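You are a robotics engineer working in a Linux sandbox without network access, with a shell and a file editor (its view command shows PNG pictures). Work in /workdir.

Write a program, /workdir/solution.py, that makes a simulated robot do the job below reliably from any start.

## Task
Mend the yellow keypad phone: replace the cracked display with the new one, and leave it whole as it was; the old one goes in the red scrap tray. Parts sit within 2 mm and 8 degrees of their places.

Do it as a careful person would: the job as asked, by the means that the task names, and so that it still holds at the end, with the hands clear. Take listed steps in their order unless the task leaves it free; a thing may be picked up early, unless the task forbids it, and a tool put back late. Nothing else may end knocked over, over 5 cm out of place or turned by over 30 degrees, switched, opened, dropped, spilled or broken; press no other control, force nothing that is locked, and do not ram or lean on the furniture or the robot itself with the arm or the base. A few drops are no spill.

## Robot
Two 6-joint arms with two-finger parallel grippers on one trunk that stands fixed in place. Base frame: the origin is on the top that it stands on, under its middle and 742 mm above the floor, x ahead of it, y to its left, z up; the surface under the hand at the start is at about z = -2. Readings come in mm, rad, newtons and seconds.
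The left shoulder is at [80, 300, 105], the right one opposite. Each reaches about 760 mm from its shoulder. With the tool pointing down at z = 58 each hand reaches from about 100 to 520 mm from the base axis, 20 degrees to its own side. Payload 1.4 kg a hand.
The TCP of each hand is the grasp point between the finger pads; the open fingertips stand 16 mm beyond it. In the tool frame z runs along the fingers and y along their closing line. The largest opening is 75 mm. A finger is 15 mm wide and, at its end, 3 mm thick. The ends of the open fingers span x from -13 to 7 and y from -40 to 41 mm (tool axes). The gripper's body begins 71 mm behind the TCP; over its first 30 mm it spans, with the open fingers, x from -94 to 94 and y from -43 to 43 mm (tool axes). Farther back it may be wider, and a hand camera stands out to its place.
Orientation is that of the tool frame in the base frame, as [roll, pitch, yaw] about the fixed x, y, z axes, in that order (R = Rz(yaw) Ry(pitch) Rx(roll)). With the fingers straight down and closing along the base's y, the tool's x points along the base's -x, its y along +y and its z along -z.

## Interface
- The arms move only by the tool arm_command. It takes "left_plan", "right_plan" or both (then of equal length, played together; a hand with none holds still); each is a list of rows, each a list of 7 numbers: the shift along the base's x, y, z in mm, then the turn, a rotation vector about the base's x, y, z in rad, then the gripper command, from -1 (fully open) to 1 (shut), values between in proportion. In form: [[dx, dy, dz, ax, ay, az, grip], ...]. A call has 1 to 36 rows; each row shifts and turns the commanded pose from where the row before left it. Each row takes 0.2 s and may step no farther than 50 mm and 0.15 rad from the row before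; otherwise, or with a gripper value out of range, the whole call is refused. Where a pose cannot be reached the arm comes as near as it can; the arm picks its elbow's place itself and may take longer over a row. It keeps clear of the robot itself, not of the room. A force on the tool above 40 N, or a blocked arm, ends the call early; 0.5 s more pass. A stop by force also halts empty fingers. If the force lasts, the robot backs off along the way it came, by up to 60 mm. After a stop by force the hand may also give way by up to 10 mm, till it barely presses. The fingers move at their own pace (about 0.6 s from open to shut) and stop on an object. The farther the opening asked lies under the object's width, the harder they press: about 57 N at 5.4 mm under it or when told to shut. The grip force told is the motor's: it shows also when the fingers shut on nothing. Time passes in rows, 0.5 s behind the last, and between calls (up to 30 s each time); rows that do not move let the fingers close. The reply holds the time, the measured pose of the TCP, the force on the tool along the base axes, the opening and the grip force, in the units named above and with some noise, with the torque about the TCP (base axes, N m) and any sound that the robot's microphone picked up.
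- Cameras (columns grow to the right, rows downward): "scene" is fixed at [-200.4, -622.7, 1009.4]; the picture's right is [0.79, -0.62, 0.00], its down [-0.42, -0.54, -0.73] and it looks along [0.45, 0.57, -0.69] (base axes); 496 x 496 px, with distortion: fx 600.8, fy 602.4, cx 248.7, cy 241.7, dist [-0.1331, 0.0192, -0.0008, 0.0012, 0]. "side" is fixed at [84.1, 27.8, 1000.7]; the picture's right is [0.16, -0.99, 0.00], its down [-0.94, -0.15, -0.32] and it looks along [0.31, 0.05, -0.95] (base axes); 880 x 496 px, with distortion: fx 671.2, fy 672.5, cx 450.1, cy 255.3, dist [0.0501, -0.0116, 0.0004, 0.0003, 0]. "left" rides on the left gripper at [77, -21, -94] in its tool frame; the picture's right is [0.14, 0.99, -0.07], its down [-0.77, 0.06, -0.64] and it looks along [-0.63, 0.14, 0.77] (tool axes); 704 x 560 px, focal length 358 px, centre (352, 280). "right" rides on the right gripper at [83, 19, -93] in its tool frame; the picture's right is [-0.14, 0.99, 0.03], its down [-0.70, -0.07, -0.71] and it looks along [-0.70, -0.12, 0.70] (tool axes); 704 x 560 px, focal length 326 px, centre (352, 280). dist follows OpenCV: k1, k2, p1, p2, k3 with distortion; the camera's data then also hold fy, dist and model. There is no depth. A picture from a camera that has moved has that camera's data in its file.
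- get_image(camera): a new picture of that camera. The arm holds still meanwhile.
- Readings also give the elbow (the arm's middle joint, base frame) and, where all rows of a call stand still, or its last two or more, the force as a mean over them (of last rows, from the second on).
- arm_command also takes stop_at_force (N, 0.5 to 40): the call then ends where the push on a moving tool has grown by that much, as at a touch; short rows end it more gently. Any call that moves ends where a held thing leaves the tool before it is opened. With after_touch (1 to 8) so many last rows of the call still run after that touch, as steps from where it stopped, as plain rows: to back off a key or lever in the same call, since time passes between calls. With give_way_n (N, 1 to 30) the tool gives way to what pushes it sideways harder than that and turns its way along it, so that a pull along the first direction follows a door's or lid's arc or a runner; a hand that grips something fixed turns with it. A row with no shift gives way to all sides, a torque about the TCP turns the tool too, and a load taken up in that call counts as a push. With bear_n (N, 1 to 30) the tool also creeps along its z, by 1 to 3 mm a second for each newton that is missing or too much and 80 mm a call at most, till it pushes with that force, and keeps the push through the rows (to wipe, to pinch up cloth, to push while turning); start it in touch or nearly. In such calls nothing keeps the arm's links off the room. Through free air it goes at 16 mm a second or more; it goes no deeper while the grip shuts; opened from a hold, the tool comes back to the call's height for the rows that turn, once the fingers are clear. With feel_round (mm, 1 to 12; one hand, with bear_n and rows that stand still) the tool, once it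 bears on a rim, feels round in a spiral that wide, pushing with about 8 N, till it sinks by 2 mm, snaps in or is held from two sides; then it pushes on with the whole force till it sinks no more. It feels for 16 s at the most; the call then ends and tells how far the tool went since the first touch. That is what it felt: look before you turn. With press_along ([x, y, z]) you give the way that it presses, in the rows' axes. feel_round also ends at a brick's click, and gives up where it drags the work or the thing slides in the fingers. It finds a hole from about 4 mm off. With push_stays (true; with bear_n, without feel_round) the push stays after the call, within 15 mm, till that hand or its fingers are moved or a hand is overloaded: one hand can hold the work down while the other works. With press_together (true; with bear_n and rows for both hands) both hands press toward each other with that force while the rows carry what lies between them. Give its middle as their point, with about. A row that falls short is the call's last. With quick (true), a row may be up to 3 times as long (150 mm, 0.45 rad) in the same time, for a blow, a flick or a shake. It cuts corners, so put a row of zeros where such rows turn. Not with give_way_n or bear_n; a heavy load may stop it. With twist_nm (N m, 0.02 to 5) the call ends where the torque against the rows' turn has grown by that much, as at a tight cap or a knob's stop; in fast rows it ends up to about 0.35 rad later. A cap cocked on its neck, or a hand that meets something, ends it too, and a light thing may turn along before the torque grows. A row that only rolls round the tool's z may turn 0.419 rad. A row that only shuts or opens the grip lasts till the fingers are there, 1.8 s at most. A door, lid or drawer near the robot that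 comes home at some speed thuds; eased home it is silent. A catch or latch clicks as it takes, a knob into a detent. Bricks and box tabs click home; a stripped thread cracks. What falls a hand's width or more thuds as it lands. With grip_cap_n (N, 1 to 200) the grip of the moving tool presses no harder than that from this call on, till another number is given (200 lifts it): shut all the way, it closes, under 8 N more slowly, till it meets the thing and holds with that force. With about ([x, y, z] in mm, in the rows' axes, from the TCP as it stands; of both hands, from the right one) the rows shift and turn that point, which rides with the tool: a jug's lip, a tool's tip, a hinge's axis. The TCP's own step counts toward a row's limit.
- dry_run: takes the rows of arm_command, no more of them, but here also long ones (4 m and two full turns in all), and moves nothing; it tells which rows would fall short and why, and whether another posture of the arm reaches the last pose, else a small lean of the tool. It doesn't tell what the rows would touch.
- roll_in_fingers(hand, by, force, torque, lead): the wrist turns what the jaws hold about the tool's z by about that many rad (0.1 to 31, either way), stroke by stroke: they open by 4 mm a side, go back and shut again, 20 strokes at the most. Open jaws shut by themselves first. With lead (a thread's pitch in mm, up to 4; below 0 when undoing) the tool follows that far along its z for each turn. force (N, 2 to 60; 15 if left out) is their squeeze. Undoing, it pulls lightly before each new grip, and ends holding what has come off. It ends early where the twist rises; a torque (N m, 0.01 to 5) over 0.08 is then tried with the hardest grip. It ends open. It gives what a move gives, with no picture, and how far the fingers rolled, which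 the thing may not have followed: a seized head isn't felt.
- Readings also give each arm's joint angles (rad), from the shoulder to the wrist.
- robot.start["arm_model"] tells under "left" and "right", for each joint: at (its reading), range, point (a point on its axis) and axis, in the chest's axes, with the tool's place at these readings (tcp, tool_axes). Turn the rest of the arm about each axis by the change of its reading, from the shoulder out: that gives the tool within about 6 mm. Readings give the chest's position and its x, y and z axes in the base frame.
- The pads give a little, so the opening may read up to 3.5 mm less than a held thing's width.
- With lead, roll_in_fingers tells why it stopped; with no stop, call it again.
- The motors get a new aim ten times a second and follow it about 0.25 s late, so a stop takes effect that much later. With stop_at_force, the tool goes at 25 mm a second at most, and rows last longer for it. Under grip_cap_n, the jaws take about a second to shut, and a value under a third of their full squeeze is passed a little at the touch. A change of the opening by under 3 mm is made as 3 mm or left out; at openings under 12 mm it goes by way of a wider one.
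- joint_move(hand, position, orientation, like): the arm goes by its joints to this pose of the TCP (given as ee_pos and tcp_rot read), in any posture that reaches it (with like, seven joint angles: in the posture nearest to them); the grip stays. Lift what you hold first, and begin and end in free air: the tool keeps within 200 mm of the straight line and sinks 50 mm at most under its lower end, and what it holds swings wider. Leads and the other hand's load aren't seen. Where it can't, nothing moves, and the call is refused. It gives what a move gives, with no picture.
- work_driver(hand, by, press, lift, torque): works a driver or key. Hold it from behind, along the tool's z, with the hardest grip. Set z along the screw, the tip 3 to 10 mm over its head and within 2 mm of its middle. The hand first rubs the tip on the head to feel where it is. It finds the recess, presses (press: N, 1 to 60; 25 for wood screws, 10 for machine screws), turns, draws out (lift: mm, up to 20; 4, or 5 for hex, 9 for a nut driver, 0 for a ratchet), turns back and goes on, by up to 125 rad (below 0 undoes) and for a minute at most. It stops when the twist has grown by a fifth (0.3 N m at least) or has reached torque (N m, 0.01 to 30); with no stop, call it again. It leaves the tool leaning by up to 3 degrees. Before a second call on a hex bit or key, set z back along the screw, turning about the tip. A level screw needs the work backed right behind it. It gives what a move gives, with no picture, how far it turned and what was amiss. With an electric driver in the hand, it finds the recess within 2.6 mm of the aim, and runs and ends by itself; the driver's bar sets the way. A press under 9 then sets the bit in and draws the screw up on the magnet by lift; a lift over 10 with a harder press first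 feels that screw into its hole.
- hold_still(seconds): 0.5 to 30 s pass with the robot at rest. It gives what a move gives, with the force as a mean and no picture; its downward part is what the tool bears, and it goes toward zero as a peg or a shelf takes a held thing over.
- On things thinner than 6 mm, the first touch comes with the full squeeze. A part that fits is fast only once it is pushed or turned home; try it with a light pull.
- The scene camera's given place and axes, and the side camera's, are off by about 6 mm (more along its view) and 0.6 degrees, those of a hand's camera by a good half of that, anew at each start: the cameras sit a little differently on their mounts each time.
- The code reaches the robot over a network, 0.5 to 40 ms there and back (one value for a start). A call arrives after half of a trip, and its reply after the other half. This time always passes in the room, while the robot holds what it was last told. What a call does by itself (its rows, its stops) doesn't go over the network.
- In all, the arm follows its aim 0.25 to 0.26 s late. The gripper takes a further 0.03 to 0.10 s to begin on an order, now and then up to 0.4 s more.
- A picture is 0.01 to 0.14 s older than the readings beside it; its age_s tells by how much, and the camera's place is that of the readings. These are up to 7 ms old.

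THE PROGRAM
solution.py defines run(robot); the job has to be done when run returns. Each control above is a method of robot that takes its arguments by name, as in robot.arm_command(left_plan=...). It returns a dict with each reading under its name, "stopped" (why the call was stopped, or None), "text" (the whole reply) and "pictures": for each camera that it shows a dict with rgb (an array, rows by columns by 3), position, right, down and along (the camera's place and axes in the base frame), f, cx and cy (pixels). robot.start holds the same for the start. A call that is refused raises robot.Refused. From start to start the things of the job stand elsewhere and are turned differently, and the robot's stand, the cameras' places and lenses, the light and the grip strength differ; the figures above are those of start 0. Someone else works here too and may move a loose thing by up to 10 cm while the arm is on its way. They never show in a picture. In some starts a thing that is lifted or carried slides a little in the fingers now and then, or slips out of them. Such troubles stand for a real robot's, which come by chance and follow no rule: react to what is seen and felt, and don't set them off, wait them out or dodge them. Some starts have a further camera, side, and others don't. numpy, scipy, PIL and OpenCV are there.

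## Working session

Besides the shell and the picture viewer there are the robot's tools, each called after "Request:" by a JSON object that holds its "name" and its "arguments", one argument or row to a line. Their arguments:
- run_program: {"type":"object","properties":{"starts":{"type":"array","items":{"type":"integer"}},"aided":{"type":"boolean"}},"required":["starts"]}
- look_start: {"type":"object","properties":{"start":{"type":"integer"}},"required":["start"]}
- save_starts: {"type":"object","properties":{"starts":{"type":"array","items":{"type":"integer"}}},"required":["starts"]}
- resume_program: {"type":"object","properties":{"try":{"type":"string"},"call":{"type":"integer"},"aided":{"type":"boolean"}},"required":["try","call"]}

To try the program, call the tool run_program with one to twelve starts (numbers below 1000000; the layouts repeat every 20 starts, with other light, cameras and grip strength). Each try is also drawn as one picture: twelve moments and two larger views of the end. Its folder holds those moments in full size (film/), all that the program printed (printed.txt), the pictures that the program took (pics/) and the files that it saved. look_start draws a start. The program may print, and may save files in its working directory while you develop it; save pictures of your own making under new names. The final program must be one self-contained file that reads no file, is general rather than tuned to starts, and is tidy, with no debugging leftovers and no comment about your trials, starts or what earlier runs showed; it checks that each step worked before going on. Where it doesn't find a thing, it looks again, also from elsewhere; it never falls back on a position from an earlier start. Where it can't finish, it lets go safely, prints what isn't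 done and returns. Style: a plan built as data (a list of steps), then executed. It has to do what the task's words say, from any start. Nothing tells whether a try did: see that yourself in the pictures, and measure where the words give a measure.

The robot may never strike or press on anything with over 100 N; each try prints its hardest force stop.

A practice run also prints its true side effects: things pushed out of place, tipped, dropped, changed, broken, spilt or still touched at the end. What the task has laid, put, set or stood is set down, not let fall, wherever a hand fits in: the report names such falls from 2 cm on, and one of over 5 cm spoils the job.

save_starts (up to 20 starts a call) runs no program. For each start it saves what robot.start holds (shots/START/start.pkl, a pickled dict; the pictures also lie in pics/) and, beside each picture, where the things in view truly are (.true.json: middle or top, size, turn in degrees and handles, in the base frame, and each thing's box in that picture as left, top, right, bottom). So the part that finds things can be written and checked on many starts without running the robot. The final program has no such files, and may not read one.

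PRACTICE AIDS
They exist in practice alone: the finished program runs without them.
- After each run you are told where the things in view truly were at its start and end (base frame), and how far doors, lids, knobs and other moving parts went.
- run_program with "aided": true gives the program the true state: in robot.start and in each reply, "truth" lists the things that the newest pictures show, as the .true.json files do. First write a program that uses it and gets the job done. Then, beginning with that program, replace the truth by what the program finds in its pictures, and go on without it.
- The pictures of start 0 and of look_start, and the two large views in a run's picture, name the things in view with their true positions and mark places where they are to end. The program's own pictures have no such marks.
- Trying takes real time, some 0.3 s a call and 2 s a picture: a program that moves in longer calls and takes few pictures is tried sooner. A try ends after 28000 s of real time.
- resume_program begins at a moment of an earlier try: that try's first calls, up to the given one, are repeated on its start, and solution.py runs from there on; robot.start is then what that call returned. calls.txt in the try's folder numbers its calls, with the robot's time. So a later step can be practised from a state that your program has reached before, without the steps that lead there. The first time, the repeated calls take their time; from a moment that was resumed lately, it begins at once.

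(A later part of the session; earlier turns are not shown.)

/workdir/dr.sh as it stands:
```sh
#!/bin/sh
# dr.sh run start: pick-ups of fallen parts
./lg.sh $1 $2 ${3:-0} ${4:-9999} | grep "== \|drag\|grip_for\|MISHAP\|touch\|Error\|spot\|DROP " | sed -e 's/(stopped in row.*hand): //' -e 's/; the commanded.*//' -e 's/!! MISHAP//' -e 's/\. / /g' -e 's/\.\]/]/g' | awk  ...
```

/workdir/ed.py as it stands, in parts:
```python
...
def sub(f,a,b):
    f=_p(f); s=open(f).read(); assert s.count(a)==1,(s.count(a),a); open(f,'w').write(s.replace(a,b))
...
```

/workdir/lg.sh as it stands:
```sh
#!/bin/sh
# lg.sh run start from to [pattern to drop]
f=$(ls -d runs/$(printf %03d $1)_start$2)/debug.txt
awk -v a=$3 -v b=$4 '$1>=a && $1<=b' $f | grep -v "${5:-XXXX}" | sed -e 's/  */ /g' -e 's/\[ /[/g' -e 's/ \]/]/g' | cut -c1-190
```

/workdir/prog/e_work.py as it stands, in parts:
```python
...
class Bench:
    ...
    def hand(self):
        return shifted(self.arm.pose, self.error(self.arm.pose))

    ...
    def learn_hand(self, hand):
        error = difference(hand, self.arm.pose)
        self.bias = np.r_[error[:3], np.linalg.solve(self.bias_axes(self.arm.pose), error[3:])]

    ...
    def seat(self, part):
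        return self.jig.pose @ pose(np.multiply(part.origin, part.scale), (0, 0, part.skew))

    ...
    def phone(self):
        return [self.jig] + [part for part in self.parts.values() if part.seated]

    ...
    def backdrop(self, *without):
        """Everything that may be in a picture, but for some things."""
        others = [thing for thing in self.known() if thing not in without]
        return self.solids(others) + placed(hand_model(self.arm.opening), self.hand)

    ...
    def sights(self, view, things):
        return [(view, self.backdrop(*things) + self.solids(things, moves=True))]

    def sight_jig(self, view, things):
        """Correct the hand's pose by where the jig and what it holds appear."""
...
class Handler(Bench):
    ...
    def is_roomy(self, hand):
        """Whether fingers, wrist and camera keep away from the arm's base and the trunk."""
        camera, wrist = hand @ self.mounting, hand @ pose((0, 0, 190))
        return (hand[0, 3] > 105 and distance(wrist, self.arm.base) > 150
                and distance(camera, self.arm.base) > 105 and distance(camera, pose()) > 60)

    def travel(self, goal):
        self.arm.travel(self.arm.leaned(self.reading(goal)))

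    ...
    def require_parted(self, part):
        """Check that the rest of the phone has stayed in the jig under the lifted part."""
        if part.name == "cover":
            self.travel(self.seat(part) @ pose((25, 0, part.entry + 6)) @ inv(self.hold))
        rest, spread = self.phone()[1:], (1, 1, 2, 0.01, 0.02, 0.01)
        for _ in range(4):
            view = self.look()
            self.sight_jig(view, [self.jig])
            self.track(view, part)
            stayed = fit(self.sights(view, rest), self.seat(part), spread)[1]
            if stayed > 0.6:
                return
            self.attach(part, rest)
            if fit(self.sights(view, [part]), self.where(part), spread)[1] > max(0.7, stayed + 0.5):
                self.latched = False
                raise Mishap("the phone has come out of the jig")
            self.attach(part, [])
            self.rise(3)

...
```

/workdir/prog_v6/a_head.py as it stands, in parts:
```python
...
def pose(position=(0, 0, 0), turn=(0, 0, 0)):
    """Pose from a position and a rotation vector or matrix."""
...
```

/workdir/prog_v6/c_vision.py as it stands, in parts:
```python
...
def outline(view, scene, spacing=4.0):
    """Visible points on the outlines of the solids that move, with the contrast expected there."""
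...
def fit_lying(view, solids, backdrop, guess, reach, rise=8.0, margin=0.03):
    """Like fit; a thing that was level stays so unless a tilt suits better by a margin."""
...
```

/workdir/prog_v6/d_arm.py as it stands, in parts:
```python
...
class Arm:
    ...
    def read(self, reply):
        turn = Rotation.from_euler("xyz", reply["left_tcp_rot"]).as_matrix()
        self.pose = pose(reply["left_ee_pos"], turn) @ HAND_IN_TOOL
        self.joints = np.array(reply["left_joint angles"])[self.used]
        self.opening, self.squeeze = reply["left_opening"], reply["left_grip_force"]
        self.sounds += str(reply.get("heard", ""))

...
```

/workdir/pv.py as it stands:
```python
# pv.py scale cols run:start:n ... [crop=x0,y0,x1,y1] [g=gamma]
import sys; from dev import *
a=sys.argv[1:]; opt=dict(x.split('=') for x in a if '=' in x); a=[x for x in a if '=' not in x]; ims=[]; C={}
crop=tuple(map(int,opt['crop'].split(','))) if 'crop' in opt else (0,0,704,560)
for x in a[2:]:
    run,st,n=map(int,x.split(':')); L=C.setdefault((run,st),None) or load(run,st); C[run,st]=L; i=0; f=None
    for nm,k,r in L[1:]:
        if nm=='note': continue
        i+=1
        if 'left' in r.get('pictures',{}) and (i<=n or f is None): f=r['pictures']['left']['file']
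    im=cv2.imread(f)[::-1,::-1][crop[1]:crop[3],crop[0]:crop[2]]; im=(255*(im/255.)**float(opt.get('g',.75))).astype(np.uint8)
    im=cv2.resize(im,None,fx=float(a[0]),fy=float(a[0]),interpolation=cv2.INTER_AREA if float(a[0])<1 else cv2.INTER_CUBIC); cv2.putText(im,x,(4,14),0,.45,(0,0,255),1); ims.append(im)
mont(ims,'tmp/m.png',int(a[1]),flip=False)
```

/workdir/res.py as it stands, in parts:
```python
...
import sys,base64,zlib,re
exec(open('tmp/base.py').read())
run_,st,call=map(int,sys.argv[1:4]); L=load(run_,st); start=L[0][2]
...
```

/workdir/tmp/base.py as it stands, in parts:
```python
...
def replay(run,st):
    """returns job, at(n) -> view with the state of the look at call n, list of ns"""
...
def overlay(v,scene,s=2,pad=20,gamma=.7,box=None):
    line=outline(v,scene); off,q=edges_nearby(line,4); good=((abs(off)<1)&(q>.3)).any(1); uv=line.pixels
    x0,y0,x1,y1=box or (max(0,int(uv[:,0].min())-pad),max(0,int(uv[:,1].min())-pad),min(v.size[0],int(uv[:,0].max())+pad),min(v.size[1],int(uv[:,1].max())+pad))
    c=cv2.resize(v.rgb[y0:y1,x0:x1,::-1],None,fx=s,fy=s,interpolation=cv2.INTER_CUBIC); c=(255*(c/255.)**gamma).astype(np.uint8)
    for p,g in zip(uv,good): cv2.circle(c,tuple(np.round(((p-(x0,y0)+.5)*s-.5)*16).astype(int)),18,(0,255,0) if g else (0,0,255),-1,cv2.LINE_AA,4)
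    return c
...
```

Request:
{"name": "run_program", "arguments": {
  "starts": [91,92,93,94,95,96,97,98,99,100,101,103]
}}

```text
start 91: the program ran to its end; ended at 945 s after 497 calls; force stops 0; side effects: none; picture: runs/076_start91/film.png
truly, at the start (base frame, mm): new display middle [460.0, 1.0, 5.0], turned -98.0 degrees; keypad phone front middle [364.0, 123.0, 21.0], turned -95.0 degrees; yellow phone cover middle [364.0, 123.0, 26.0], turned -95.0 degrees; red scrap tray top [441.0, 217.0, -4.0], turned -99.0 degrees; large shield middle [392.0, -255.0, 3.0], turned -95.0 degrees; small main board middle [386.0, -328.0, 3.0], turned -95.0 degrees; phone earpiece middle [451.0, -304.0, 3.0], turned -95.0 degrees; front camera middle [455.0, -256.0, 4.0], turned -95.0 degrees; rear camera middle [447.0, -352.0, 4.0], turned -95.0 degrees; red scrap tray middle [441.0, 217.0, 2.0], turned -99.0 degrees; sim reader middle [324.0, -247.0, 3.0], turned -95.0 degrees; blue parts mat middle [333.0, -271.0, -3.0], turned -95.0 degrees; small shield middle [397.0, -203.0, 3.0], turned -95.0 degrees; headphone jack middle [460.0, -211.0, 4.0], turned -95.0 degrees; memory card reader middle [329.0, -199.0, 3.0], turned -95.0 degrees; vibration motor middle [267.0, -241.0, 4.0], turned -95.0 degrees
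truly, at the end (base frame, mm): new display middle [385.0, 121.0, 20.0], turned -95.0 degrees; keypad phone front middle [364.0, 123.0, 21.0], turned -95.0 degrees; yellow phone cover middle [364.0, 123.0, 26.0], turned -95.0 degrees; cracked display middle [443.0, 215.0, -2.0], turned -105.0 degrees; red scrap tray top [441.0, 217.0, -4.0], turned -99.0 degrees; large shield middle [392.0, -255.0, 3.0], turned -95.0 degrees; small main board middle [386.0, -328.0, 3.0], turned -95.0 degrees; phone earpiece middle [451.0, -304.0, 3.0], turned -95.0 degrees; front camera middle [455.0, -256.0, 4.0], turned -95.0 degrees; rear camera middle [447.0, -352.0, 4.0], turned -95.0 degrees; sim reader middle [324.0, -247.0, 3.0], turned -95.0 degrees; blue parts mat middle [333.0, -271.0, -3.0], turned -95.0 degrees; small shield middle [397.0, -203.0, 3.0], turned -95.0 degrees; headphone jack middle [460.0, -211.0, 4.0], turned -95.0 degrees; memory card reader middle [329.0, -199.0, 3.0], turned -95.0 degrees; grey parts mat middle [364.0, -18.0, -3.0], turned -98.0 degrees
The phone is mended and the cracked display lies in the tray.

start 92: the program ran to its end; ended at 1228 s after 611 calls; force stops 0; side effects: none; picture: runs/076_start92/film.png
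truly, at the start (base frame, mm): new display middle [448.0, -46.0, 3.0], turned -90.0 degrees; keypad phone front middle [381.0, 110.0, 19.0], turned -95.0 degrees; yellow phone cover middle [381.0, 110.0, 23.0], turned -95.0 degrees; red scrap tray top [489.0, 235.0, -5.0], turned -100.0 degrees; large shield middle [413.0, -268.0, 3.0], turned -95.0 degrees; small main board middle [408.0, -340.0, 3.0], turned -95.0 degrees; sim reader middle [345.0, -260.0, 3.0], turned -95.0 degrees; blue parts mat middle [354.0, -284.0, -4.0], turned -95.0 degrees; phone earpiece middle [473.0, -316.0, 3.0], turned -95.0 degrees; small shield middle [418.0, -217.0, 3.0], turned -95.0 degrees; front camera middle [477.0, -269.0, 3.0], turned -95.0 degrees; memory card reader middle [349.0, -213.0, 3.0], turned -95.0 degrees; rear camera middle [469.0, -363.0, 4.0], turned -95.0 degrees; headphone jack middle [481.0, -224.0, 4.0], turned -95.0 degrees; red scrap tray middle [489.0, 235.0, 1.0], turned -100.0 degrees; vibration motor middle [287.0, -256.0, 3.0], turned -95.0 degrees
truly, at the end (base frame, mm): new display middle [401.0, 108.0, 18.0], turned -95.0 degrees; keypad phone front middle [381.0, 110.0, 19.0], turned -95.0 degrees; yellow phone cover middle [381.0, 110.0, 23.0], turned -95.0 degrees; cracked display middle [497.0, 234.0, -3.0], turned -95.0 degrees; red scrap tray top [489.0, 235.0, -5.0], turned -100.0 degrees; large shield middle [413.0, -268.0, 3.0], turned -95.0 degrees; small main board middle [408.0, -340.0, 3.0], turned -95.0 degrees; sim reader middle [345.0, -260.0, 3.0], turned -95.0 degrees; blue parts mat middle [354.0, -284.0, -4.0], turned -95.0 degrees; phone earpiece middle [473.0, -316.0, 3.0], turned -95.0 degrees; small shield middle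 [418.0, -217.0, 3.0], turned -95.0 degrees; front camera middle [477.0, -269.0, 3.0], turned -95.0 degrees; memory card reader middle [349.0, -213.0, 3.0], turned -95.0 degrees; rear camera middle [469.0, -363.0, 4.0], turned -95.0 degrees; headphone jack middle [481.0, -224.0, 4.0], turned -95.0 degrees; vibration motor middle [287.0, -256.0, 3.0], turned -95.0 degrees
mount board: the arm stopped (stopped in row 8 (left hand): the held thing left the tool; the commanded pose is now the measured one)
The phone is mended and the cracked display lies in the tray.

start 93: the program ran to its end; ended at 918 s after 481 calls; force stops 0; side effects: none; picture: runs/076_start93/film.png
truly, at the start (base frame, mm): new display middle [342.0, 76.0, 10.0], turned -81.0 degrees; yellow phone cover middle [310.0, 199.0, 30.0], turned -85.0 degrees; red scrap tray top [371.0, 334.0, 2.0], turned -87.0 degrees; small main board middle [411.0, -241.0, 11.0], turned -85.0 degrees; red scrap tray middle [371.0, 334.0, 9.0], turned -87.0 degrees; rear camera middle [473.0, -255.0, 12.0], turned -85.0 degrees; phone earpiece middle [469.0, -207.0, 11.0], turned -85.0 degrees; small phone frame middle [289.0, -254.0, 11.0], turned -85.0 degrees; blue parts mat middle [350.0, -194.0, 4.0], turned -85.0 degrees; large shield middle [404.0, -169.0, 11.0], turned -85.0 degrees; sim reader middle [338.0, -172.0, 11.0], turned -85.0 degrees; front camera middle [465.0, -159.0, 12.0], turned -85.0 degrees; vibration motor middle [282.0, -177.0, 11.0], turned -85.0 degrees; leaflet middle [575.0, 193.0, 124.0], turned -81.0 degrees; small shield middle [400.0, -117.0, 11.0], turned -85.0 degrees; memory card reader middle [333.0, -125.0, 11.0], turned -85.0 degrees
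truly, at the end (base frame, mm): new display middle [330.0, 200.0, 25.0], turned -85.0 degrees; keypad phone front middle [310.0, 199.0, 25.0], turned -85.0 degrees; yellow phone cover middle [310.0, 199.0, 30.0], turned -85.0 degrees; cracked display middle [375.0, 335.0, 4.0], turned -85.0 degrees; red scrap tray top [371.0, 334.0, 2.0], turned -87.0 degrees; small main board middle [411.0, -241.0, 11.0], turned -85.0 degrees; rear camera middle [473.0, -255.0, 12.0], turned -85.0 degrees; phone earpiece middle [469.0, -207.0, 11.0], turned -85.0 degrees; small phone frame middle [289.0, -254.0, 11.0], turned -85.0 degrees; blue parts mat middle [350.0, -194.0, 4.0], turned -85.0 degrees; large shield middle [404.0, -169.0, 11.0], turned -85.0 degrees; sim reader middle [338.0, -172.0, 11.0], turned -85.0 degrees; front camera middle [465.0, -159.0, 12.0], turned -85.0 degrees; vibration motor middle [282.0, -177.0, 11.0], turned -85.0 degrees; grey parts mat middle [246.0, 29.0, 3.0], turned -81.0 degrees; red scrap tray middle [371.0, 334.0, 9.0], turned -87.0 degrees
The phone is mended and the cracked display lies in the tray.

start 94: the program ran to its end; ended at 1141 s after 567 calls; force stops 0; side effects: none; picture: runs/076_start94/film.png
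truly, at the start (base frame, mm): new display middle [423.0, -89.0, 11.0], turned -95.0 degrees; yellow phone cover middle [375.0, 73.0, 29.0], turned -96.0 degrees; red scrap tray top [490.0, 190.0, 1.0], turned -108.0 degrees; large shield middle [395.0, -306.0, 10.0], turned -96.0 degrees; small shield middle [401.0, -255.0, 10.0], turned -96.0 degrees; front camera middle [458.0, -309.0, 11.0], turned -96.0 degrees; headphone jack middle [463.0, -264.0, 11.0], turned -96.0 degrees; sim reader middle [328.0, -296.0, 10.0], turned -96.0 degrees; memory card reader middle [333.0, -249.0, 10.0], turned -96.0 degrees; phone earpiece middle [453.0, -356.0, 11.0], turned -96.0 degrees; small main board middle [388.0, -377.0, 10.0], turned -96.0 degrees; blue parts mat middle [336.0, -320.0, 3.0], turned -96.0 degrees; rear camera middle [448.0, -403.0, 11.0], turned -96.0 degrees; red scrap tray middle [490.0, 190.0, 8.0], turned -108.0 degrees; small phone frame middle [263.0, -365.0, 11.0], turned -96.0 degrees; charging port board middle [223.0, -245.0, 11.0], turned -96.0 degrees
truly, at the end (base frame, mm): new display middle [395.0, 71.0, 24.0], turned -96.0 degrees; keypad phone front middle [375.0, 73.0, 25.0], turned -96.0 degrees; yellow phone cover middle [375.0, 73.0, 29.0], turned -97.0 degrees; cracked display middle [494.0, 190.0, 3.0], turned -106.0 degrees; red scrap tray top [490.0, 190.0, 1.0], turned -108.0 degrees; large shield middle [395.0, -306.0, 10.0], turned -96.0 degrees; small shield middle [401.0, -255.0, 10.0], turned -96.0 degrees; front camera middle [458.0, -309.0, 11.0], turned -96.0 degrees; headphone jack middle [463.0, -264.0, 11.0], turned -96.0 degrees; sim reader middle [328.0, -296.0, 10.0], turned -96.0 degrees; memory card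 reader middle [333.0, -249.0, 10.0], turned -96.0 degrees; phone earpiece middle [453.0, -356.0, 11.0], turned -96.0 degrees; small main board middle [388.0, -377.0, 10.0], turned -96.0 degrees; blue parts mat middle [336.0, -320.0, 3.0], turned -96.0 degrees; rear camera middle [448.0, -403.0, 11.0], turned -96.0 degrees; small phone frame middle [263.0, -365.0, 11.0], turned -96.0 degrees
The phone is mended and the cracked display lies in the tray.

start 95: the program ran to its end; ended at 1060 s after 551 calls; force stops 0; side effects: none; picture: runs/076_start95/film.png
truly, at the start (base frame, mm): new display middle [345.0, 62.0, 7.0], turned -100.0 degrees; keypad phone front middle [349.0, 185.0, 25.0], turned -84.0 degrees; yellow phone cover middle [349.0, 185.0, 30.0], turned -84.0 degrees; red scrap tray top [440.0, 342.0, -2.0], turned -91.0 degrees; red scrap tray middle [440.0, 342.0, 5.0], turned -91.0 degrees; small phone frame middle [334.0, -264.0, 7.0], turned -84.0 degrees; small main board middle [461.0, -248.0, 6.0], turned -84.0 degrees; blue parts mat middle [397.0, -207.0, 0.0], turned -84.0 degrees; sim reader middle [384.0, -188.0, 7.0], turned -84.0 degrees; vibration motor middle [326.0, -194.0, 7.0], turned -84.0 degrees; large shield middle [453.0, -182.0, 6.0], turned -84.0 degrees; rear camera middle [526.0, -258.0, 8.0], turned -84.0 degrees; phone earpiece middle [521.0, -215.0, 7.0], turned -84.0 degrees; memory card reader middle [380.0, -144.0, 7.0], turned -84.0 degrees; small shield middle [448.0, -134.0, 6.0], turned -84.0 degrees; front camera middle [516.0, -171.0, 7.0], turned -84.0 degrees
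truly, at the end (base frame, mm): new display middle [371.0, 187.0, 24.0], turned -84.0 degrees; keypad phone front middle [349.0, 185.0, 25.0], turned -84.0 degrees; yellow phone cover middle [349.0, 185.0, 30.0], turned -84.0 degrees; cracked display middle [445.0, 343.0, 0.0], turned -84.0 degrees; red scrap tray top [440.0, 342.0, -2.0], turned -91.0 degrees; small phone frame middle [334.0, -264.0, 7.0], turned -84.0 degrees; small main board middle [461.0, -248.0, 6.0], turned -84.0 degrees; blue parts mat middle [397.0, -207.0, 0.0], turned -84.0 degrees; sim reader middle [384.0, -188.0, 7.0], turned -84.0 degrees; vibration motor middle [326.0, -194.0, 7.0], turned -84.0 degrees; large shield middle [453.0, -182.0, 6.0], turned -84.0 degrees; rear camera middle [526.0, -258.0, 8.0], turned -84.0 degrees; grey parts mat middle [242.0, 50.0, 0.0], turned -100.0 degrees; phone earpiece middle [521.0, -215.0, 7.0], turned -84.0 degrees; memory card reader middle [380.0, -144.0, 7.0], turned -84.0 degrees; small shield middle [448.0, -134.0, 6.0], turned -84.0 degrees
The phone is mended and the cracked display lies in the tray.

start 96: the program ran to its end; ended at 1270 s after 611 calls; force stops 0; side effects: none; picture: runs/076_start96/film.png
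truly, at the start (base frame, mm): new display middle [416.0, 72.0, 9.0], turned -79.0 degrees; yellow phone cover middle [286.0, 186.0, 31.0], turned -78.0 degrees; red scrap tray top [350.0, 331.0, -1.0], turned -76.0 degrees; red scrap tray middle [350.0, 331.0, 6.0], turned -76.0 degrees; small main board middle [438.0, -236.0, 7.0], turned -78.0 degrees; small phone frame middle [314.0, -264.0, 8.0], turned -78.0 degrees; blue parts mat middle [371.0, -200.0, 0.0], turned -78.0 degrees; rear camera middle [503.0, -241.0, 8.0], turned -78.0 degrees; sim reader middle [357.0, -181.0, 7.0], turned -78.0 degrees; large shield middle [424.0, -169.0, 7.0], turned -78.0 degrees; leaflet middle [569.0, 244.0, 128.0], turned -78.0 degrees; phone earpiece middle [494.0, -197.0, 7.0], turned -78.0 degrees; vibration motor middle [300.0, -193.0, 7.0], turned -78.0 degrees; memory card reader middle [347.0, -137.0, 7.0], turned -78.0 degrees; front camera middle [485.0, -153.0, 8.0], turned -78.0 degrees; small shield middle [414.0, -121.0, 7.0], turned -78.0 degrees
truly, at the end (base frame, mm): new display middle [308.0, 190.0, 25.0], turned -78.0 degrees; keypad phone front middle [286.0, 186.0, 26.0], turned -78.0 degrees; yellow phone cover middle [286.0, 186.0, 31.0], turned -78.0 degrees; cracked display middle [353.0, 331.0, 1.0], turned -79.0 degrees; red scrap tray top [350.0, 331.0, -1.0], turned -76.0 degrees; small main board middle [438.0, -236.0, 7.0], turned -78.0 degrees; small phone frame middle [314.0, -264.0, 8.0], turned -78.0 degrees; blue parts mat middle [371.0, -200.0, 0.0], turned -78.0 degrees; rear camera middle [503.0, -241.0, 8.0], turned -78.0 degrees; sim reader middle [357.0, -181.0, 7.0], turned -78.0 degrees; large shield middle [424.0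, -169.0, 7.0], turned -78.0 degrees; phone earpiece middle [494.0, -197.0, 7.0], turned -78.0 degrees; vibration motor middle [300.0, -193.0, 7.0], turned -78.0 degrees; memory card reader middle [347.0, -137.0, 7.0], turned -78.0 degrees; front camera middle [485.0, -153.0, 8.0], turned -78.0 degrees; grey parts mat middle [327.0, 21.0, 1.0], turned -79.0 degrees
mount battery: the battery is not where it was
The phone is mended and the cracked display lies in the tray.

start 97: the program ran to its end; ended at 1225 s after 709 calls; force stops 0; side effects: none; picture: runs/076_start97/film.png
truly, at the start (base frame, mm): new display middle [438.0, -34.0, 3.0], turned -98.0 degrees; keypad phone front middle [363.0, 116.0, 21.0], turned -98.0 degrees; yellow phone cover middle [363.0, 116.0, 26.0], turned -98.0 degrees; red scrap tray top [487.0, 233.0, -6.0], turned -90.0 degrees; large shield middle [374.0, -263.0, 3.0], turned -98.0 degrees; phone earpiece middle [430.0, -316.0, 4.0], turned -98.0 degrees; front camera middle [437.0, -267.0, 4.0], turned -98.0 degrees; small main board middle [364.0, -337.0, 3.0], turned -98.0 degrees; rear camera middle [424.0, -365.0, 4.0], turned -98.0 degrees; headphone jack middle [444.0, -221.0, 4.0], turned -98.0 degrees; small shield middle [381.0, -210.0, 3.0], turned -98.0 degrees; sim reader middle [306.0, -251.0, 3.0], turned -98.0 degrees; blue parts mat middle [314.0, -276.0, -4.0], turned -98.0 degrees; red scrap tray middle [487.0, 233.0, 1.0], turned -90.0 degrees; memory card reader middle [313.0, -203.0, 3.0], turned -98.0 degrees; vibration motor middle [249.0, -243.0, 4.0], turned -98.0 degrees
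truly, at the end (base frame, mm): new display middle [438.0, -34.0, 3.0], turned -98.0 degrees; long circuit board middle [363.0, 116.0, 24.0], turned -98.0 degrees; blue phone battery middle [360.0, 116.0, 29.0], turned -98.0 degrees; keypad phone front middle [363.0, 116.0, 21.0], turned -98.0 degrees; speaker module middle [405.0, 110.0, 28.0], turned -98.0 degrees; antenna module middle [317.0, 122.0, 28.0], turned -98.0 degrees; battery cradle middle [360.0, 116.0, 27.0], turned -98.0 degrees; yellow phone cover middle [308.0, 225.0, -2.0], turned -98.0 degrees; red scrap tray top [487.0, 233.0, -6.0], turned -90.0 degrees; large shield middle [374.0, -263.0, 3.0], turned -98.0 degrees; phone earpiece middle [430.0, -316.0, 4.0], turned -98.0 degrees; front camera middle [437.0, -267.0, 4.0], turned -98.0 degrees; small main board middle [364.0, -337.0, 3.0], turned -98.0 degrees; rear camera middle [424.0, -365.0, 4.0], turned -98.0 degrees; headphone jack middle [444.0, -221.0, 4.0], turned -98.0 degrees; small shield middle [381.0, -210.0, 3.0], turned -98.0 degrees
park cover: the phone has come out of the jig
park cover: the phone has come out of the jig
park cover: the phone has come out of the jig
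park cover: the phone has come out of the jig
park cover: the phone has come out of the jig
park cover: the phone has come out of the jig
park cover: the phone has come out of the jig
park cover: the phone has come out of the jig
park cover: the phone has come out of the jig
park cover: the phone has come out of the jig
Not done: park cover, park battery, park antenna, park speaker, park cradle, park board, scrap cracked display, lay_in new display, mount board, snap_on cradle, snap_on speaker, snap_on antenna, mount battery, snap_on cover

start 98: the program ran to its end; ended at 1116 s after 580 calls; force stops 0; side effects: none; picture: runs/076_start98/film.png
truly, at the start (base frame, mm): new display middle [350.0, -35.0, 8.0], turned -97.0 degrees; keypad phone front middle [298.0, 117.0, 25.0], turned -90.0 degrees; yellow phone cover middle [298.0, 117.0, 29.0], turned -90.0 degrees; red scrap tray top [400.0, 267.0, -1.0], turned -71.0 degrees; phone earpiece middle [416.0, -299.0, 8.0], turned -90.0 degrees; red scrap tray middle [400.0, 267.0, 6.0], turned -71.0 degrees; front camera middle [416.0, -255.0, 8.0], turned -90.0 degrees; rear camera middle [415.0, -343.0, 9.0], turned -90.0 degrees; large shield middle [357.0, -259.0, 8.0], turned -90.0 degrees; small main board middle [357.0, -326.0, 8.0], turned -90.0 degrees; headphone jack middle [416.0, -213.0, 8.0], turned -90.0 degrees; small shield middle [357.0, -211.0, 8.0], turned -90.0 degrees; sim reader middle [293.0, -257.0, 8.0], turned -90.0 degrees; blue parts mat middle [303.0, -278.0, 1.0], turned -90.0 degrees; memory card reader middle [293.0, -213.0, 8.0], turned -90.0 degrees; vibration motor middle [239.0, -257.0, 8.0], turned -90.0 degrees
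truly, at the end (base frame, mm): new display middle [319.0, 117.0, 24.0], turned -90.0 degrees; keypad phone front middle [298.0, 117.0, 25.0], turned -90.0 degrees; yellow phone cover middle [298.0, 117.0, 29.0], turned -90.0 degrees; cracked display middle [401.0, 269.0, 1.0], turned -72.0 degrees; red scrap tray top [400.0, 267.0, -1.0], turned -71.0 degrees; phone earpiece middle [416.0, -299.0, 8.0], turned -90.0 degrees; front camera middle [416.0, -255.0, 8.0], turned -90.0 degrees; rear camera middle [415.0, -343.0, 9.0], turned -90.0 degrees; large shield middle [357.0, -259.0, 8.0], turned -90.0 degrees; small main board middle [357.0, -326.0, 8.0], turned -90.0 degrees; headphone jack middle [416.0, -213.0, 8.0], turned -90.0 degrees; small shield middle [357.0, -211.0, 8.0], turned -90.0 degrees; sim reader middle [293.0, -257.0, 8.0], turned -90.0 degrees; blue parts mat middle [303.0, -278.0, 1.0], turned -90.0 degrees; memory card reader middle [293.0, -213.0, 8.0], turned -90.0 degrees; vibration motor middle [239.0, -257.0, 8.0], turned -90.0 degrees
The phone is mended and the cracked display lies in the tray.

start 99: the program ran to its end; ended at 1033 s after 532 calls; force stops 0; side effects: none; picture: runs/076_start99/film.png
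truly, at the start (base frame, mm): new display middle [366.0, -32.0, 6.0], turned -104.0 degrees; yellow phone cover middle [283.0, 113.0, 26.0], turned -92.0 degrees; red scrap tray top [353.0, 254.0, -2.0], turned -111.0 degrees; phone earpiece middle [387.0, -306.0, 8.0], turned -92.0 degrees; front camera middle [388.0, -263.0, 8.0], turned -92.0 degrees; rear camera middle [385.0, -350.0, 9.0], turned -92.0 degrees; red scrap tray middle [353.0, 254.0, 4.0], turned -111.0 degrees; headphone jack middle [390.0, -222.0, 8.0], turned -92.0 degrees; large shield middle [329.0, -265.0, 7.0], turned -92.0 degrees; small main board middle [327.0, -331.0, 7.0], turned -92.0 degrees; small shield middle [331.0, -218.0, 7.0], turned -92.0 degrees; sim reader middle [266.0, -261.0, 8.0], turned -92.0 degrees; blue parts mat middle [275.0, -282.0, 0.0], turned -92.0 degrees; memory card reader middle [267.0, -217.0, 8.0], turned -92.0 degrees; vibration motor middle [212.0, -259.0, 8.0], turned -92.0 degrees; small phone frame middle [209.0, -329.0, 8.0], turned -92.0 degrees
truly, at the end (base frame, mm): new display middle [303.0, 113.0, 21.0], turned -92.0 degrees; keypad phone front middle [283.0, 113.0, 21.0], turned -92.0 degrees; yellow phone cover middle [283.0, 113.0, 26.0], turned -92.0 degrees; cracked display middle [357.0, 255.0, 0.0], turned -110.0 degrees; red scrap tray top [353.0, 254.0, -2.0], turned -111.0 degrees; phone earpiece middle [387.0, -306.0, 8.0], turned -92.0 degrees; front camera middle [388.0, -263.0, 8.0], turned -92.0 degrees; rear camera middle [385.0, -350.0, 9.0], turned -92.0 degrees; headphone jack middle [390.0, -222.0, 8.0], turned -92.0 degrees; large shield middle [329.0, -265.0, 7.0], turned -92.0 degrees; small main board middle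 [327.0, -331.0, 7.0], turned -92.0 degrees; small shield middle [331.0, -218.0, 7.0], turned -92.0 degrees; sim reader middle [266.0, -261.0, 8.0], turned -92.0 degrees; blue parts mat middle [275.0, -282.0, 0.0], turned -92.0 degrees; grey parts mat middle [267.0, -38.0, -1.0], turned -104.0 degrees; memory card reader middle [267.0, -217.0, 8.0], turned -92.0 degrees
The phone is mended and the cracked display lies in the tray.

start 100: the program ran to its end; ended at 938 s after 505 calls; force stops 0; side effects: none; picture: runs/076_start100/film.png
truly, at the start (base frame, mm): new display middle [440.0, 91.0, 11.0], turned -90.0 degrees; keypad phone front middle [360.0, 244.0, 27.0], turned -86.0 degrees; yellow phone cover middle [360.0, 244.0, 31.0], turned -86.0 degrees; red scrap tray top [424.0, 398.0, 2.0], turned -93.0 degrees; small main board middle [445.0, -197.0, 11.0], turned -86.0 degrees; small phone frame middle [333.0, -206.0, 11.0], turned -86.0 degrees; red scrap tray middle [424.0, 398.0, 9.0], turned -93.0 degrees; rear camera middle [503.0, -211.0, 12.0], turned -86.0 degrees; blue parts mat middle [391.0, -150.0, 4.0], turned -86.0 degrees; phone earpiece middle [500.0, -165.0, 11.0], turned -86.0 degrees; sim reader middle [380.0, -128.0, 11.0], turned -86.0 degrees; large shield middle [441.0, -126.0, 11.0], turned -86.0 degrees; vibration motor middle [328.0, -132.0, 11.0], turned -86.0 degrees; front camera middle [497.0, -119.0, 11.0], turned -86.0 degrees; leaflet middle [638.0, 277.0, 128.0], turned -85.0 degrees; memory card reader middle [377.0, -82.0, 11.0], turned -86.0 degrees
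truly, at the end (base frame, mm): new display middle [380.0, 245.0, 26.0], turned -86.0 degrees; keypad phone front middle [360.0, 244.0, 27.0], turned -86.0 degrees; yellow phone cover middle [360.0, 244.0, 31.0], turned -86.0 degrees; cracked display middle [426.0, 399.0, 4.0], turned -95.0 degrees; red scrap tray top [424.0, 398.0, 2.0], turned -93.0 degrees; small main board middle [445.0, -197.0, 11.0], turned -86.0 degrees; small phone frame middle [333.0, -206.0, 11.0], turned -86.0 degrees; rear camera middle [503.0, -211.0, 12.0], turned -86.0 degrees; blue parts mat middle [391.0, -150.0, 4.0], turned -86.0 degrees; phone earpiece middle [500.0, -165.0, 11.0], turned -86.0 degrees; sim reader middle [380.0, -128.0, 11.0], turned -86.0 degrees; large shield middle [441.0, -126.0, 11.0], turned -86.0 degrees; vibration motor middle [328.0, -132.0, 11.0], turned -86.0 degrees; grey parts mat middle [352.0, 59.0, 4.0], turned -90.0 degrees; red scrap tray middle [424.0, 398.0, 9.0], turned -93.0 degrees; front camera middle [497.0, -119.0, 11.0], turned -86.0 degrees
park cradle: the arm stopped (stopped in row 4 (left hand): the held thing left the tool; the commanded pose is now the measured one)
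The phone is mended and the cracked display lies in the tray.

start 101: the program ran to its end; ended at 1237 s after 600 calls; force stops 0; side effects: none; picture: runs/076_start101/film.png
truly, at the start (base frame, mm): new display middle [338.0, -2.0, 11.0], turned -84.0 degrees; yellow phone cover middle [314.0, 113.0, 30.0], turned -95.0 degrees; red scrap tray top [433.0, 250.0, 2.0], turned -82.0 degrees; phone earpiece middle [387.0, -313.0, 11.0], turned -95.0 degrees; front camera middle [391.0, -266.0, 11.0], turned -95.0 degrees; red scrap tray middle [433.0, 250.0, 8.0], turned -82.0 degrees; rear camera middle [382.0, -359.0, 11.0], turned -95.0 degrees; headphone jack middle [395.0, -222.0, 11.0], turned -95.0 degrees; large shield middle [335.0, -265.0, 10.0], turned -95.0 degrees; small main board middle [328.0, -336.0, 10.0], turned -95.0 degrees; small shield middle [340.0, -215.0, 10.0], turned -95.0 degrees; sim reader middle [274.0, -257.0, 11.0], turned -95.0 degrees; blue parts mat middle [282.0, -280.0, 3.0], turned -95.0 degrees; small phone frame middle [216.0, -327.0, 11.0], turned -95.0 degrees; leaflet middle [547.0, -491.0, 130.0], turned -95.0 degrees; leaflet middle [603.0, 137.0, 130.0], turned -95.0 degrees
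truly, at the end (base frame, mm): new display middle [334.0, 111.0, 25.0], turned -96.0 degrees; keypad phone front middle [314.0, 113.0, 26.0], turned -95.0 degrees; yellow phone cover middle [314.0, 113.0, 30.0], turned -96.0 degrees; cracked display middle [436.0, 250.0, 4.0], turned -87.0 degrees; red scrap tray top [433.0, 250.0, 2.0], turned -82.0 degrees; phone earpiece middle [387.0, -313.0, 11.0], turned -95.0 degrees; front camera middle [391.0, -266.0, 11.0], turned -95.0 degrees; rear camera middle [382.0, -359.0, 11.0], turned -95.0 degrees; headphone jack middle [395.0, -222.0, 11.0], turned -95.0 degrees; large shield middle [335.0, -265.0, 10.0], turned -95.0 degrees; small main board middle [328.0, -336.0, 10.0], turned -95.0 degrees; small shield middle [340.0, -215.0, 10.0], turned -95.0 degrees; sim reader middle [274.0, -257.0, 11.0], turned -95.0 degrees; blue parts mat middle [282.0, -280.0, 3.0], turned -95.0 degrees; grey parts mat middle [239.0, -41.0, 3.0], turned -84.0 degrees; small phone frame middle [216.0, -327.0, 11.0], turned -95.0 degrees
park battery: the arm stopped (stopped in row 9 (left hand): the held thing left the tool; the commanded pose is now the measured one)
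park battery: the battery does not stay in sight
park cradle: the arm stopped (stopped in row 4 (left hand): the held thing left the tool; the commanded pose is now the measured one)
The phone is mended and the cracked display lies in the tray.

start 103: the program ran to its end; ended at 1548 s after 690 calls; force stops 0; side effects: none; picture: runs/076_start103/film.png
truly, at the start (base frame, mm): new display middle [428.0, -78.0, 13.0], turned -105.0 degrees; keypad phone front middle [383.0, 86.0, 29.0], turned -96.0 degrees; yellow phone cover middle [383.0, 86.0, 34.0], turned -96.0 degrees; red scrap tray top [488.0, 190.0, 4.0], turned 78.0 degrees; large shield middle [403.0, -291.0, 12.0], turned -96.0 degrees; small shield middle [408.0, -238.0, 12.0], turned -96.0 degrees; front camera middle [459.0, -293.0, 13.0], turned -96.0 degrees; sim reader middle [342.0, -283.0, 13.0], turned -96.0 degrees; phone earpiece middle [454.0, -342.0, 13.0], turned -96.0 degrees; small main board middle [395.0, -366.0, 12.0], turned -96.0 degrees; blue parts mat middle [349.0, -307.0, 5.0], turned -96.0 degrees; headphone jack middle [464.0, -246.0, 13.0], turned -96.0 degrees; memory card reader middle [347.0, -234.0, 13.0], turned -96.0 degrees; rear camera middle [450.0, -390.0, 13.0], turned -96.0 degrees; vibration motor middle [290.0, -278.0, 13.0], turned -96.0 degrees; small phone frame middle [282.0, -357.0, 13.0], turned -96.0 degrees
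truly, at the end (base frame, mm): new display middle [404.0, 84.0, 28.0], turned -96.0 degrees; keypad phone front middle [383.0, 86.0, 29.0], turned -96.0 degrees; yellow phone cover middle [383.0, 86.0, 34.0], turned -96.0 degrees; cracked display middle [495.0, 189.0, 6.0], turned -105.0 degrees; red scrap tray top [488.0, 190.0, 4.0], turned 78.0 degrees; large shield middle [403.0, -291.0, 12.0], turned -96.0 degrees; small shield middle [408.0, -238.0, 12.0], turned -96.0 degrees; front camera middle [459.0, -293.0, 13.0], turned -96.0 degrees; sim reader middle [342.0, -283.0, 13.0], turned -96.0 degrees; phone earpiece middle [454.0, -342.0, 13.0], turned -96.0 degrees; small main board middle [395.0, -366.0, 12.0], turned -96.0 degrees; blue parts mat middle [349.0, -307.0, 5.0], turned -96.0 degrees; headphone jack middle [464.0, -246.0, 13.0], turned -96.0 degrees; memory card reader middle [347.0, -234.0, 13.0], turned -96.0 degrees; rear camera middle [450.0, -390.0, 13.0], turned -96.0 degrees; vibration motor middle [290.0, -278.0, 13.0], turned -96.0 degrees
park board: the arm stopped (stopped in row 5 (left hand): the held thing left the tool; the commanded pose is now the measured one)
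The phone is mended and the cracked display lies in the tray.
```

```bash
cd /workdir && rm -rf prog_v6; cp -r prog prog_v6; ./lg.sh 76 97 0 999 | grep "unsnap\|HEARD\|MISHAP" | sed -e 's/!! MISHAP the phone has come//' -e 's/None//' | cut -c1-90 | head -24; echo; ./lg.sh 76 97 690 999 "settle" | cut -c1-130; for r in 054 055 061 071 074 076; do for d in runs/${r}_start*; do grep "unsnap cover" $d/debug.txt | awk -v d=${d#runs/} '{printf "%s/%s%s ", $5,$8,$12} END{printf "| "}'; done; echo; done | sed -e 's/\]pop//g'
```

```text
 79 137 HEARD pop  [-0.1, -0.2, -3.0]
 79 137 unsnap cover 19 [-1.0, 0.1, -13.2] [-0.04, -0.02, 0.0] pop
 82 142  out of the jig [0.99, 1.0, 0.0, 1.0]
111 210 HEARD snap  [-1.4, 0.7, 13.1]
156 276 HEARD pop  [2.2, -1.1, -2.0]
156 276 unsnap cover 24 [-0.5, 0.7, -21.9] [-0.02, -0.05, 0.0] pop
159 282  out of the jig [1.0, 1.0, 0.0, 1.0]
182 332 HEARD snap  [-1.9, 1.5, 13.4]
223 390 HEARD pop  [-0.2, -0.4, -0.9]
223 390 unsnap cover 23 [-0.3, 0.6, -19.8] [-0.04, -0.04, 0.03] pop
226 396  out of the jig [0.98, 1.0, 0.0, 1.0]
249 446 HEARD snap  [-4.3, 0.6, 12.7]
292 511 HEARD pop  [0.1, 0.5, -2.1]
292 511 unsnap cover 23 [0.0, 0.3, -19.2] [-0.05, 0.09, 0.03] pop
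295 516  out of the jig [0.97, 1.0, 0.0, 1.0]
317 562 HEARD snap  [-4.9, 1.8, 12.8]
358 620 HEARD pop  [-0.2, 0.3, -1.9]
358 620 unsnap cover 23 [-1.3, 1.0, -19.4] [0.03, -0.03, -0.01] pop
361 626  out of the jig [0.99, 0.99, 0.0, 1.0]
383 672 HEARD snap  [-2.7, 2.2, 12.4]
423 729 HEARD pop  [-0.1, 0.1, -3.5]
423 729 unsnap cover 22 [-0.2, 1.1, -17.4] [-0.12, 0.01, 0.03] pop
426 735  out of the jig [1.0, 1.0, 0.0, 1.0]
448 781 HEARD snap  [-4.6, 1.6, 12.4]

692 1184 HEARD pop None [1.2, -0.4, -1.3]
692 1184 unsnap cover 23 [-0.6, 0.1, -18.3] [-0.02, 0.01, -0.05] pop
694 1190 travel [385. 116. 48.] 2 [0.11 -0.62 -1.2 -0.12 0.02 -0.28]
695 1190 !! MISHAP the phone has come out of the jig [1.0, 1.0, 0.0, 1.0]
695 1190 place table [-70. 100.]
696 1193 travel [290. 229. 45.] 1 [1.54 1.73 1.06 0.07 -0.02 -0.01]
697 1193 set_down
698 1195 travel [305. 227. 45.] 1 [1.95 0.21 2.12 0.05 -0.5 0.21]
699 1196 travel [305. 227. 18.] 1 [0.02 0.96 0.25 0.24 0.34 0.27]
704 1216 lowered [1.25 -0.31 -1.57 0.12 -0.31 -0.02]
704 1216 release
705 1217 grip 62.3 62.9
707 1221 see [1.0] hand-part [0.21 0.22 23.27 0.06 -0.5 -0.22]
708 1223 travel [306. 227. 45.] 1 [2.77 -0.44 2.39 -0.16 -0.26 -0.28]
709 1225 travel [267. 233. 88.] 1 [-0.3 -0.13 2.57 -0.21 -0.33 0.06]
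27/-21.1 | 25/-16.4 | 23/-12.8 | 25/-17.8 | 22/-13.1 | 22/-12.8 | 27/-19.8 | 25/-15.5 | 20/-14.8 | 25/-18.1 | 
18/-8.9 | 26/-18.5 | 23/-13.9 | 22/-14.7 | 24/-16.1 | 24/-15.9 | 21/-11.8 | 14/-6.3 | 23/-18.4 | 23/-14.3 | 19/-10.8 | 24/-14.7 | 
25/-20.7 | 22/-15.7 | 25/-21.3 | 21/-15.0 | 23/-17.9 | 21/-15.4 | 17/-9.6 | 23/-17.7 | 25/-21.9 | 18/-11.0 | 20/-16.0 | 18/-12.3 | 
23/-18.1 | 19/-14.4 | 25/-23.4 | 17/-11.2 | 24/-19.7 | 20/-14.8, | 15/-10.8 | 25/-21.9 | 24/-17.6 | 21/-16.7 | 20/-15.6 | 23/-18.4 23/-19.1 25/-20.6 | 
24/-21.7 | 21/-14.7 | 20/-14.5 | 24/-21.2 | 23/-17.2 | 16/-8.3 | 23/-17.0 | 20/-13.1 | 19/-14.2 | 21/-14.0 | 20/-12.2 | 22/-18.0 | 
22/-18.0 | 19/-11.8 | 19/-12.1 | 21/-16.7 | 24/-17.0 | 21/-15.5 | 19/-14.9 | 22/-16.8 | 17/-8.5 | 19/-13.2 24/-21.9 23/-19.8 23/-19.2 23/-19.4 22/-17.4 21/-16.2 24/-21.8 25/-22.2 23/-18.3 | 23/-17.9 | 19/-13.5 | 
```

```bash
cd /workdir && python pv.py 1.1 3 76:97:82 71:78:78 71:78:146 crop=180,200,540,560; for r in 054 055 061 071 074 076; do for d in runs/${r}_start*; do grep "parted" $d/debug.txt | head -1 | sed -e 's/.*parted \[[0-9.]*, [0-9.]*, //' -e 's/\]//' | tr '\n' '|'; done; echo; done
```

```text
0.81|0.84|0.82|0.6|0.94|0.81|0.81|0.75|0.95|0.89|
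0.91|0.89|0.83|0.86|0.73|0.95|0.85|0.87|0.85|0.98|0.88|0.95|
0.81|0.81|0.84|0.9|0.87|0.93|0.87|0.84|0.83|0.95|0.86|0.88|
0.82|0.81|0.67|0.89|0.86|0.96|0.63|0.85|0.82|0.92|0.94|0.62|
0.83|0.84|0.84|0.79|0.89|0.88|0.88|0.86|0.97|0.8|0.85|0.74|
0.82|0.87|0.77|0.89|0.88|0.69|0.91|0.97|0.89|0.88|0.83|
```

View /workdir/tmp/m.png

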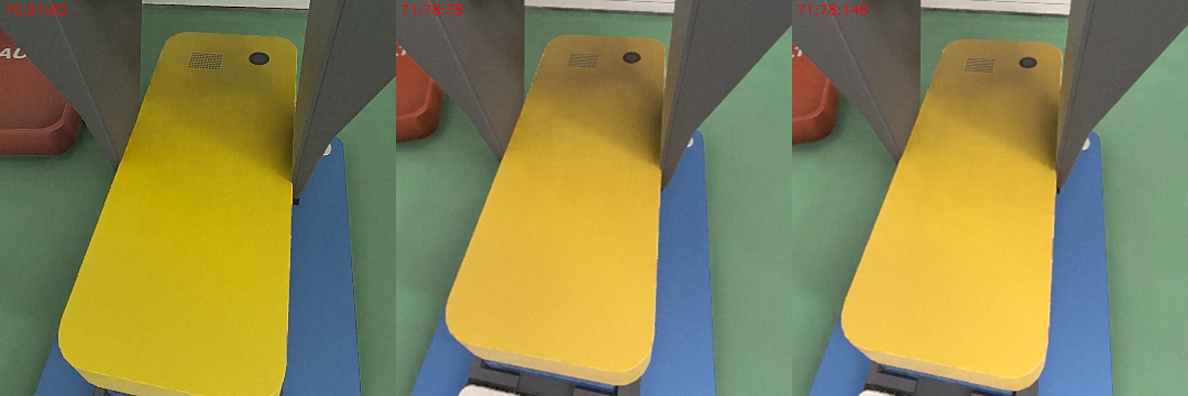

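```bash
cd /workdir && cat > tmp/t.py <<'E'
exec(open('tmp/base.py').read())
sh=[(25,0),(0,45),(0,-45),(0,60),(0,-60),(-20,50),(-20,-50),(-20,-60),(15,-55)]
out=[]
for d in sorted(glob.glob('runs/07[146]_start*')):
    run,st=int(d[5:8]),int(d.split('start')[1])
    n=[int(l.split()[0]) for l in open(d+'/debug.txt') if 'parted' in l or 'come out' in l][0]
    j,at,ns=replay(run,st); v=at(n); p=j.parts['cover']; row=[]
    for x,y in sh:
        h=j.seat(p)@pose((x,y,p.entry+6))@inv(j.hold); j.learn_hand(h); v.camera=j.hand@j.mounting
        row.append((len(outline(v,j.sights(v,j.phone()[1:])[0][1],6).points),len(outline(v,j.sights(v,[j.jig])[0][1],6).points),j.is_roomy(h)))
    out.append(row)
out=np.array(out)
for s,a,b in zip(sh,out.min(0),np.median(out,0)): print(s,a,b)
E
timeout 550 python - < tmp/t.py
```

```text
(25, 0) [ 1 48  1] [158.5 106.5   1. ]
(0, 45) [212  66   0] [274.5 137.5   1. ]
(0, -45) [144  63   1] [172.5 156.5   1. ]
(0, 60) [279  63   0] [334.5 123.5   1. ]
(0, -60) [206  75   1] [253.5 161.5   1. ]
(-20, 50) [198  80   0] [240.5 154.5   1. ]
(-20, -50) [104  91   1] [143. 127.   1.]
(-20, -60) [131 100   1] [174.5 135.5   1. ]
(15, -55) [226  54   1] [284.5 142.    1. ]
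```

```bash
cd /workdir && cat > tmp/t.py <<'E'
from ed import *
sub('e_work.py','''        if part.name == "cover":
            self.travel(self.seat(part) @ pose((25, 0, part.entry + 6)) @ inv(self.hold))
''','''        if part.name == "cover":    # it hides the rest
            beside = [self.seat(part) @ pose((0, y, part.entry + 6)) @ inv(self.hold)
                      for y in (52, -58)]
            self.travel(max(beside, key=self.is_roomy))
''')
E
python - < tmp/t.py; ./dr.sh 76 101 90 175 500 | head -5; ./lg.sh 76 101 100 135 "settle\|travel\|grip " | grep "LOST\|spot" | cut -c1-150; ./lg.sh 76 96 0 999 "settle\|travel\|grip " | grep -B7 -A6 "MISHAP" | cut -c1-170;  ./dr.sh 76 103 0 999 600 | grep board
```

```text
90 park battery : the held thing left the tool;
108 park battery : spot 0.81; no 0.93; spot 0.79; no 0.92; spot 0.8; no 0.92; spot 0.81; the battery does not stay in sight;
125 park battery : no 0.92; spot 0.76; no 0.91; spot 0.76; no 0.92; spot 0.78;  [-98 -13 5 4 -16 -11] 12.0 by [-1 -3] D 12.0; grip_for [-0 0];
164 park antenna :
110 194 LOST battery [0.94, 0.22, 0.24, 0.23, 0.26, 0.22, 0.24, 0.21, 0.27]
110 194 spot battery 0.81 0.94 [-98.42 -12.9 6.43 2.5 -10.5 -11.15]
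112 200 LOST battery [0.93, 0.62, 0.62, 0.59, 0.59, 0.62, 0.62, 0.59, 0.59]
112 200 spot battery 0.0 0.93 
114 206 spot battery 0.79 0.79 [-98.05 -11.69 7.01 -6.31 -10.86 -12.98]
116 212 LOST battery [0.92, 0.59, 0.61, 0.61, 0.55, 0.59, 0.61, 0.61, 0.55]
116 212 spot battery 0.0 0.92 
118 219 spot battery 0.8 0.8 [-98.34 -11.23 7.01 -4.29 -11.58 -12.36]
120 225 LOST battery [0.92, 0.59, 0.62, 0.59, 0.58, 0.59, 0.62, 0.59, 0.58]
120 225 spot battery 0.0 0.92 
122 232 spot battery 0.81 0.81 [-97.73 -11.04 6.43 0.02 -11.37 -11.45]
128 244 LOST battery [0.92, 0.59, 0.58, 0.59, 0.59, 0.59, 0.58, 0.57, 0.59]
128 244 spot battery 0.0 0.92 
130 251 spot battery 0.76 0.76 [-98.38 -12.23 6.4 -0.2 -11.82 -11.97]
132 258 LOST battery [0.91, 0.61, 0.6, 0.57, 0.57, 0.61, 0.6, 0.59, 0.61]
132 258 spot battery 0.0 0.91 
134 265 spot battery 0.76 0.76 [-98.96 -12.14 6.56 -3.64 -11.56 -12.44]
504 1049 see [0.94, 0.99] hand-part [-0.36 1.74 13.96 -0.55 0.64 0.03] seat [-0.04 -0.02 0.01 0. 0. 0.4]
504 1049 misfit antenna free [-0.04 -0.02 0.01 0. 0. 0.4]
504 1049 == mount battery
504 1049 hover battery
504 1049 grasp battery
505 1050 approach battery
511 1060 LOST battery [0.0, 0.0, 0.02, 0.04, 0.06, 0.05, 0.01, 0.11]
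511 1060 !! MISHAP the battery is not where it was [0.0, 0.0, 0.02, 0.04, 0.06, 0.05, 0.01, 0.11]
511 1060 recover
514 1066 == mount battery
514 1066 hover battery
514 1066 grasp battery
515 1067 approach battery
517 1068 LOST battery [0.0, 0.0, 0.03, 0.0, 0.09, 0.08, 0.01, 0.1]
229 park board : the held thing left the tool;
264 park board :
415 mount board :
```

```bash
cd /workdir && cat > tmp/t.py <<'E'
exec(open('tmp/base.py').read())
j,at,ns=replay(76,101); p=j.parts['battery']; ims=[]
for n in (114,116):
    v=at(n)
    with suppress(Mishap): j.sight_jig(v,j.phone())
    p.pose,s=fit_lying(v,p.solids,j.backdrop(p),p.pose,16); print(s)
    ims.append(cv2.resize(overlay(v,j.sights(v,[p])[0][1],3),(420,480))[::-1,::-1])
cv2.imwrite('tmp/m.png',np.hstack(ims))
E
timeout 550 python - < tmp/t.py
```

```text
0.788235294117647
0.6106194690265486
```

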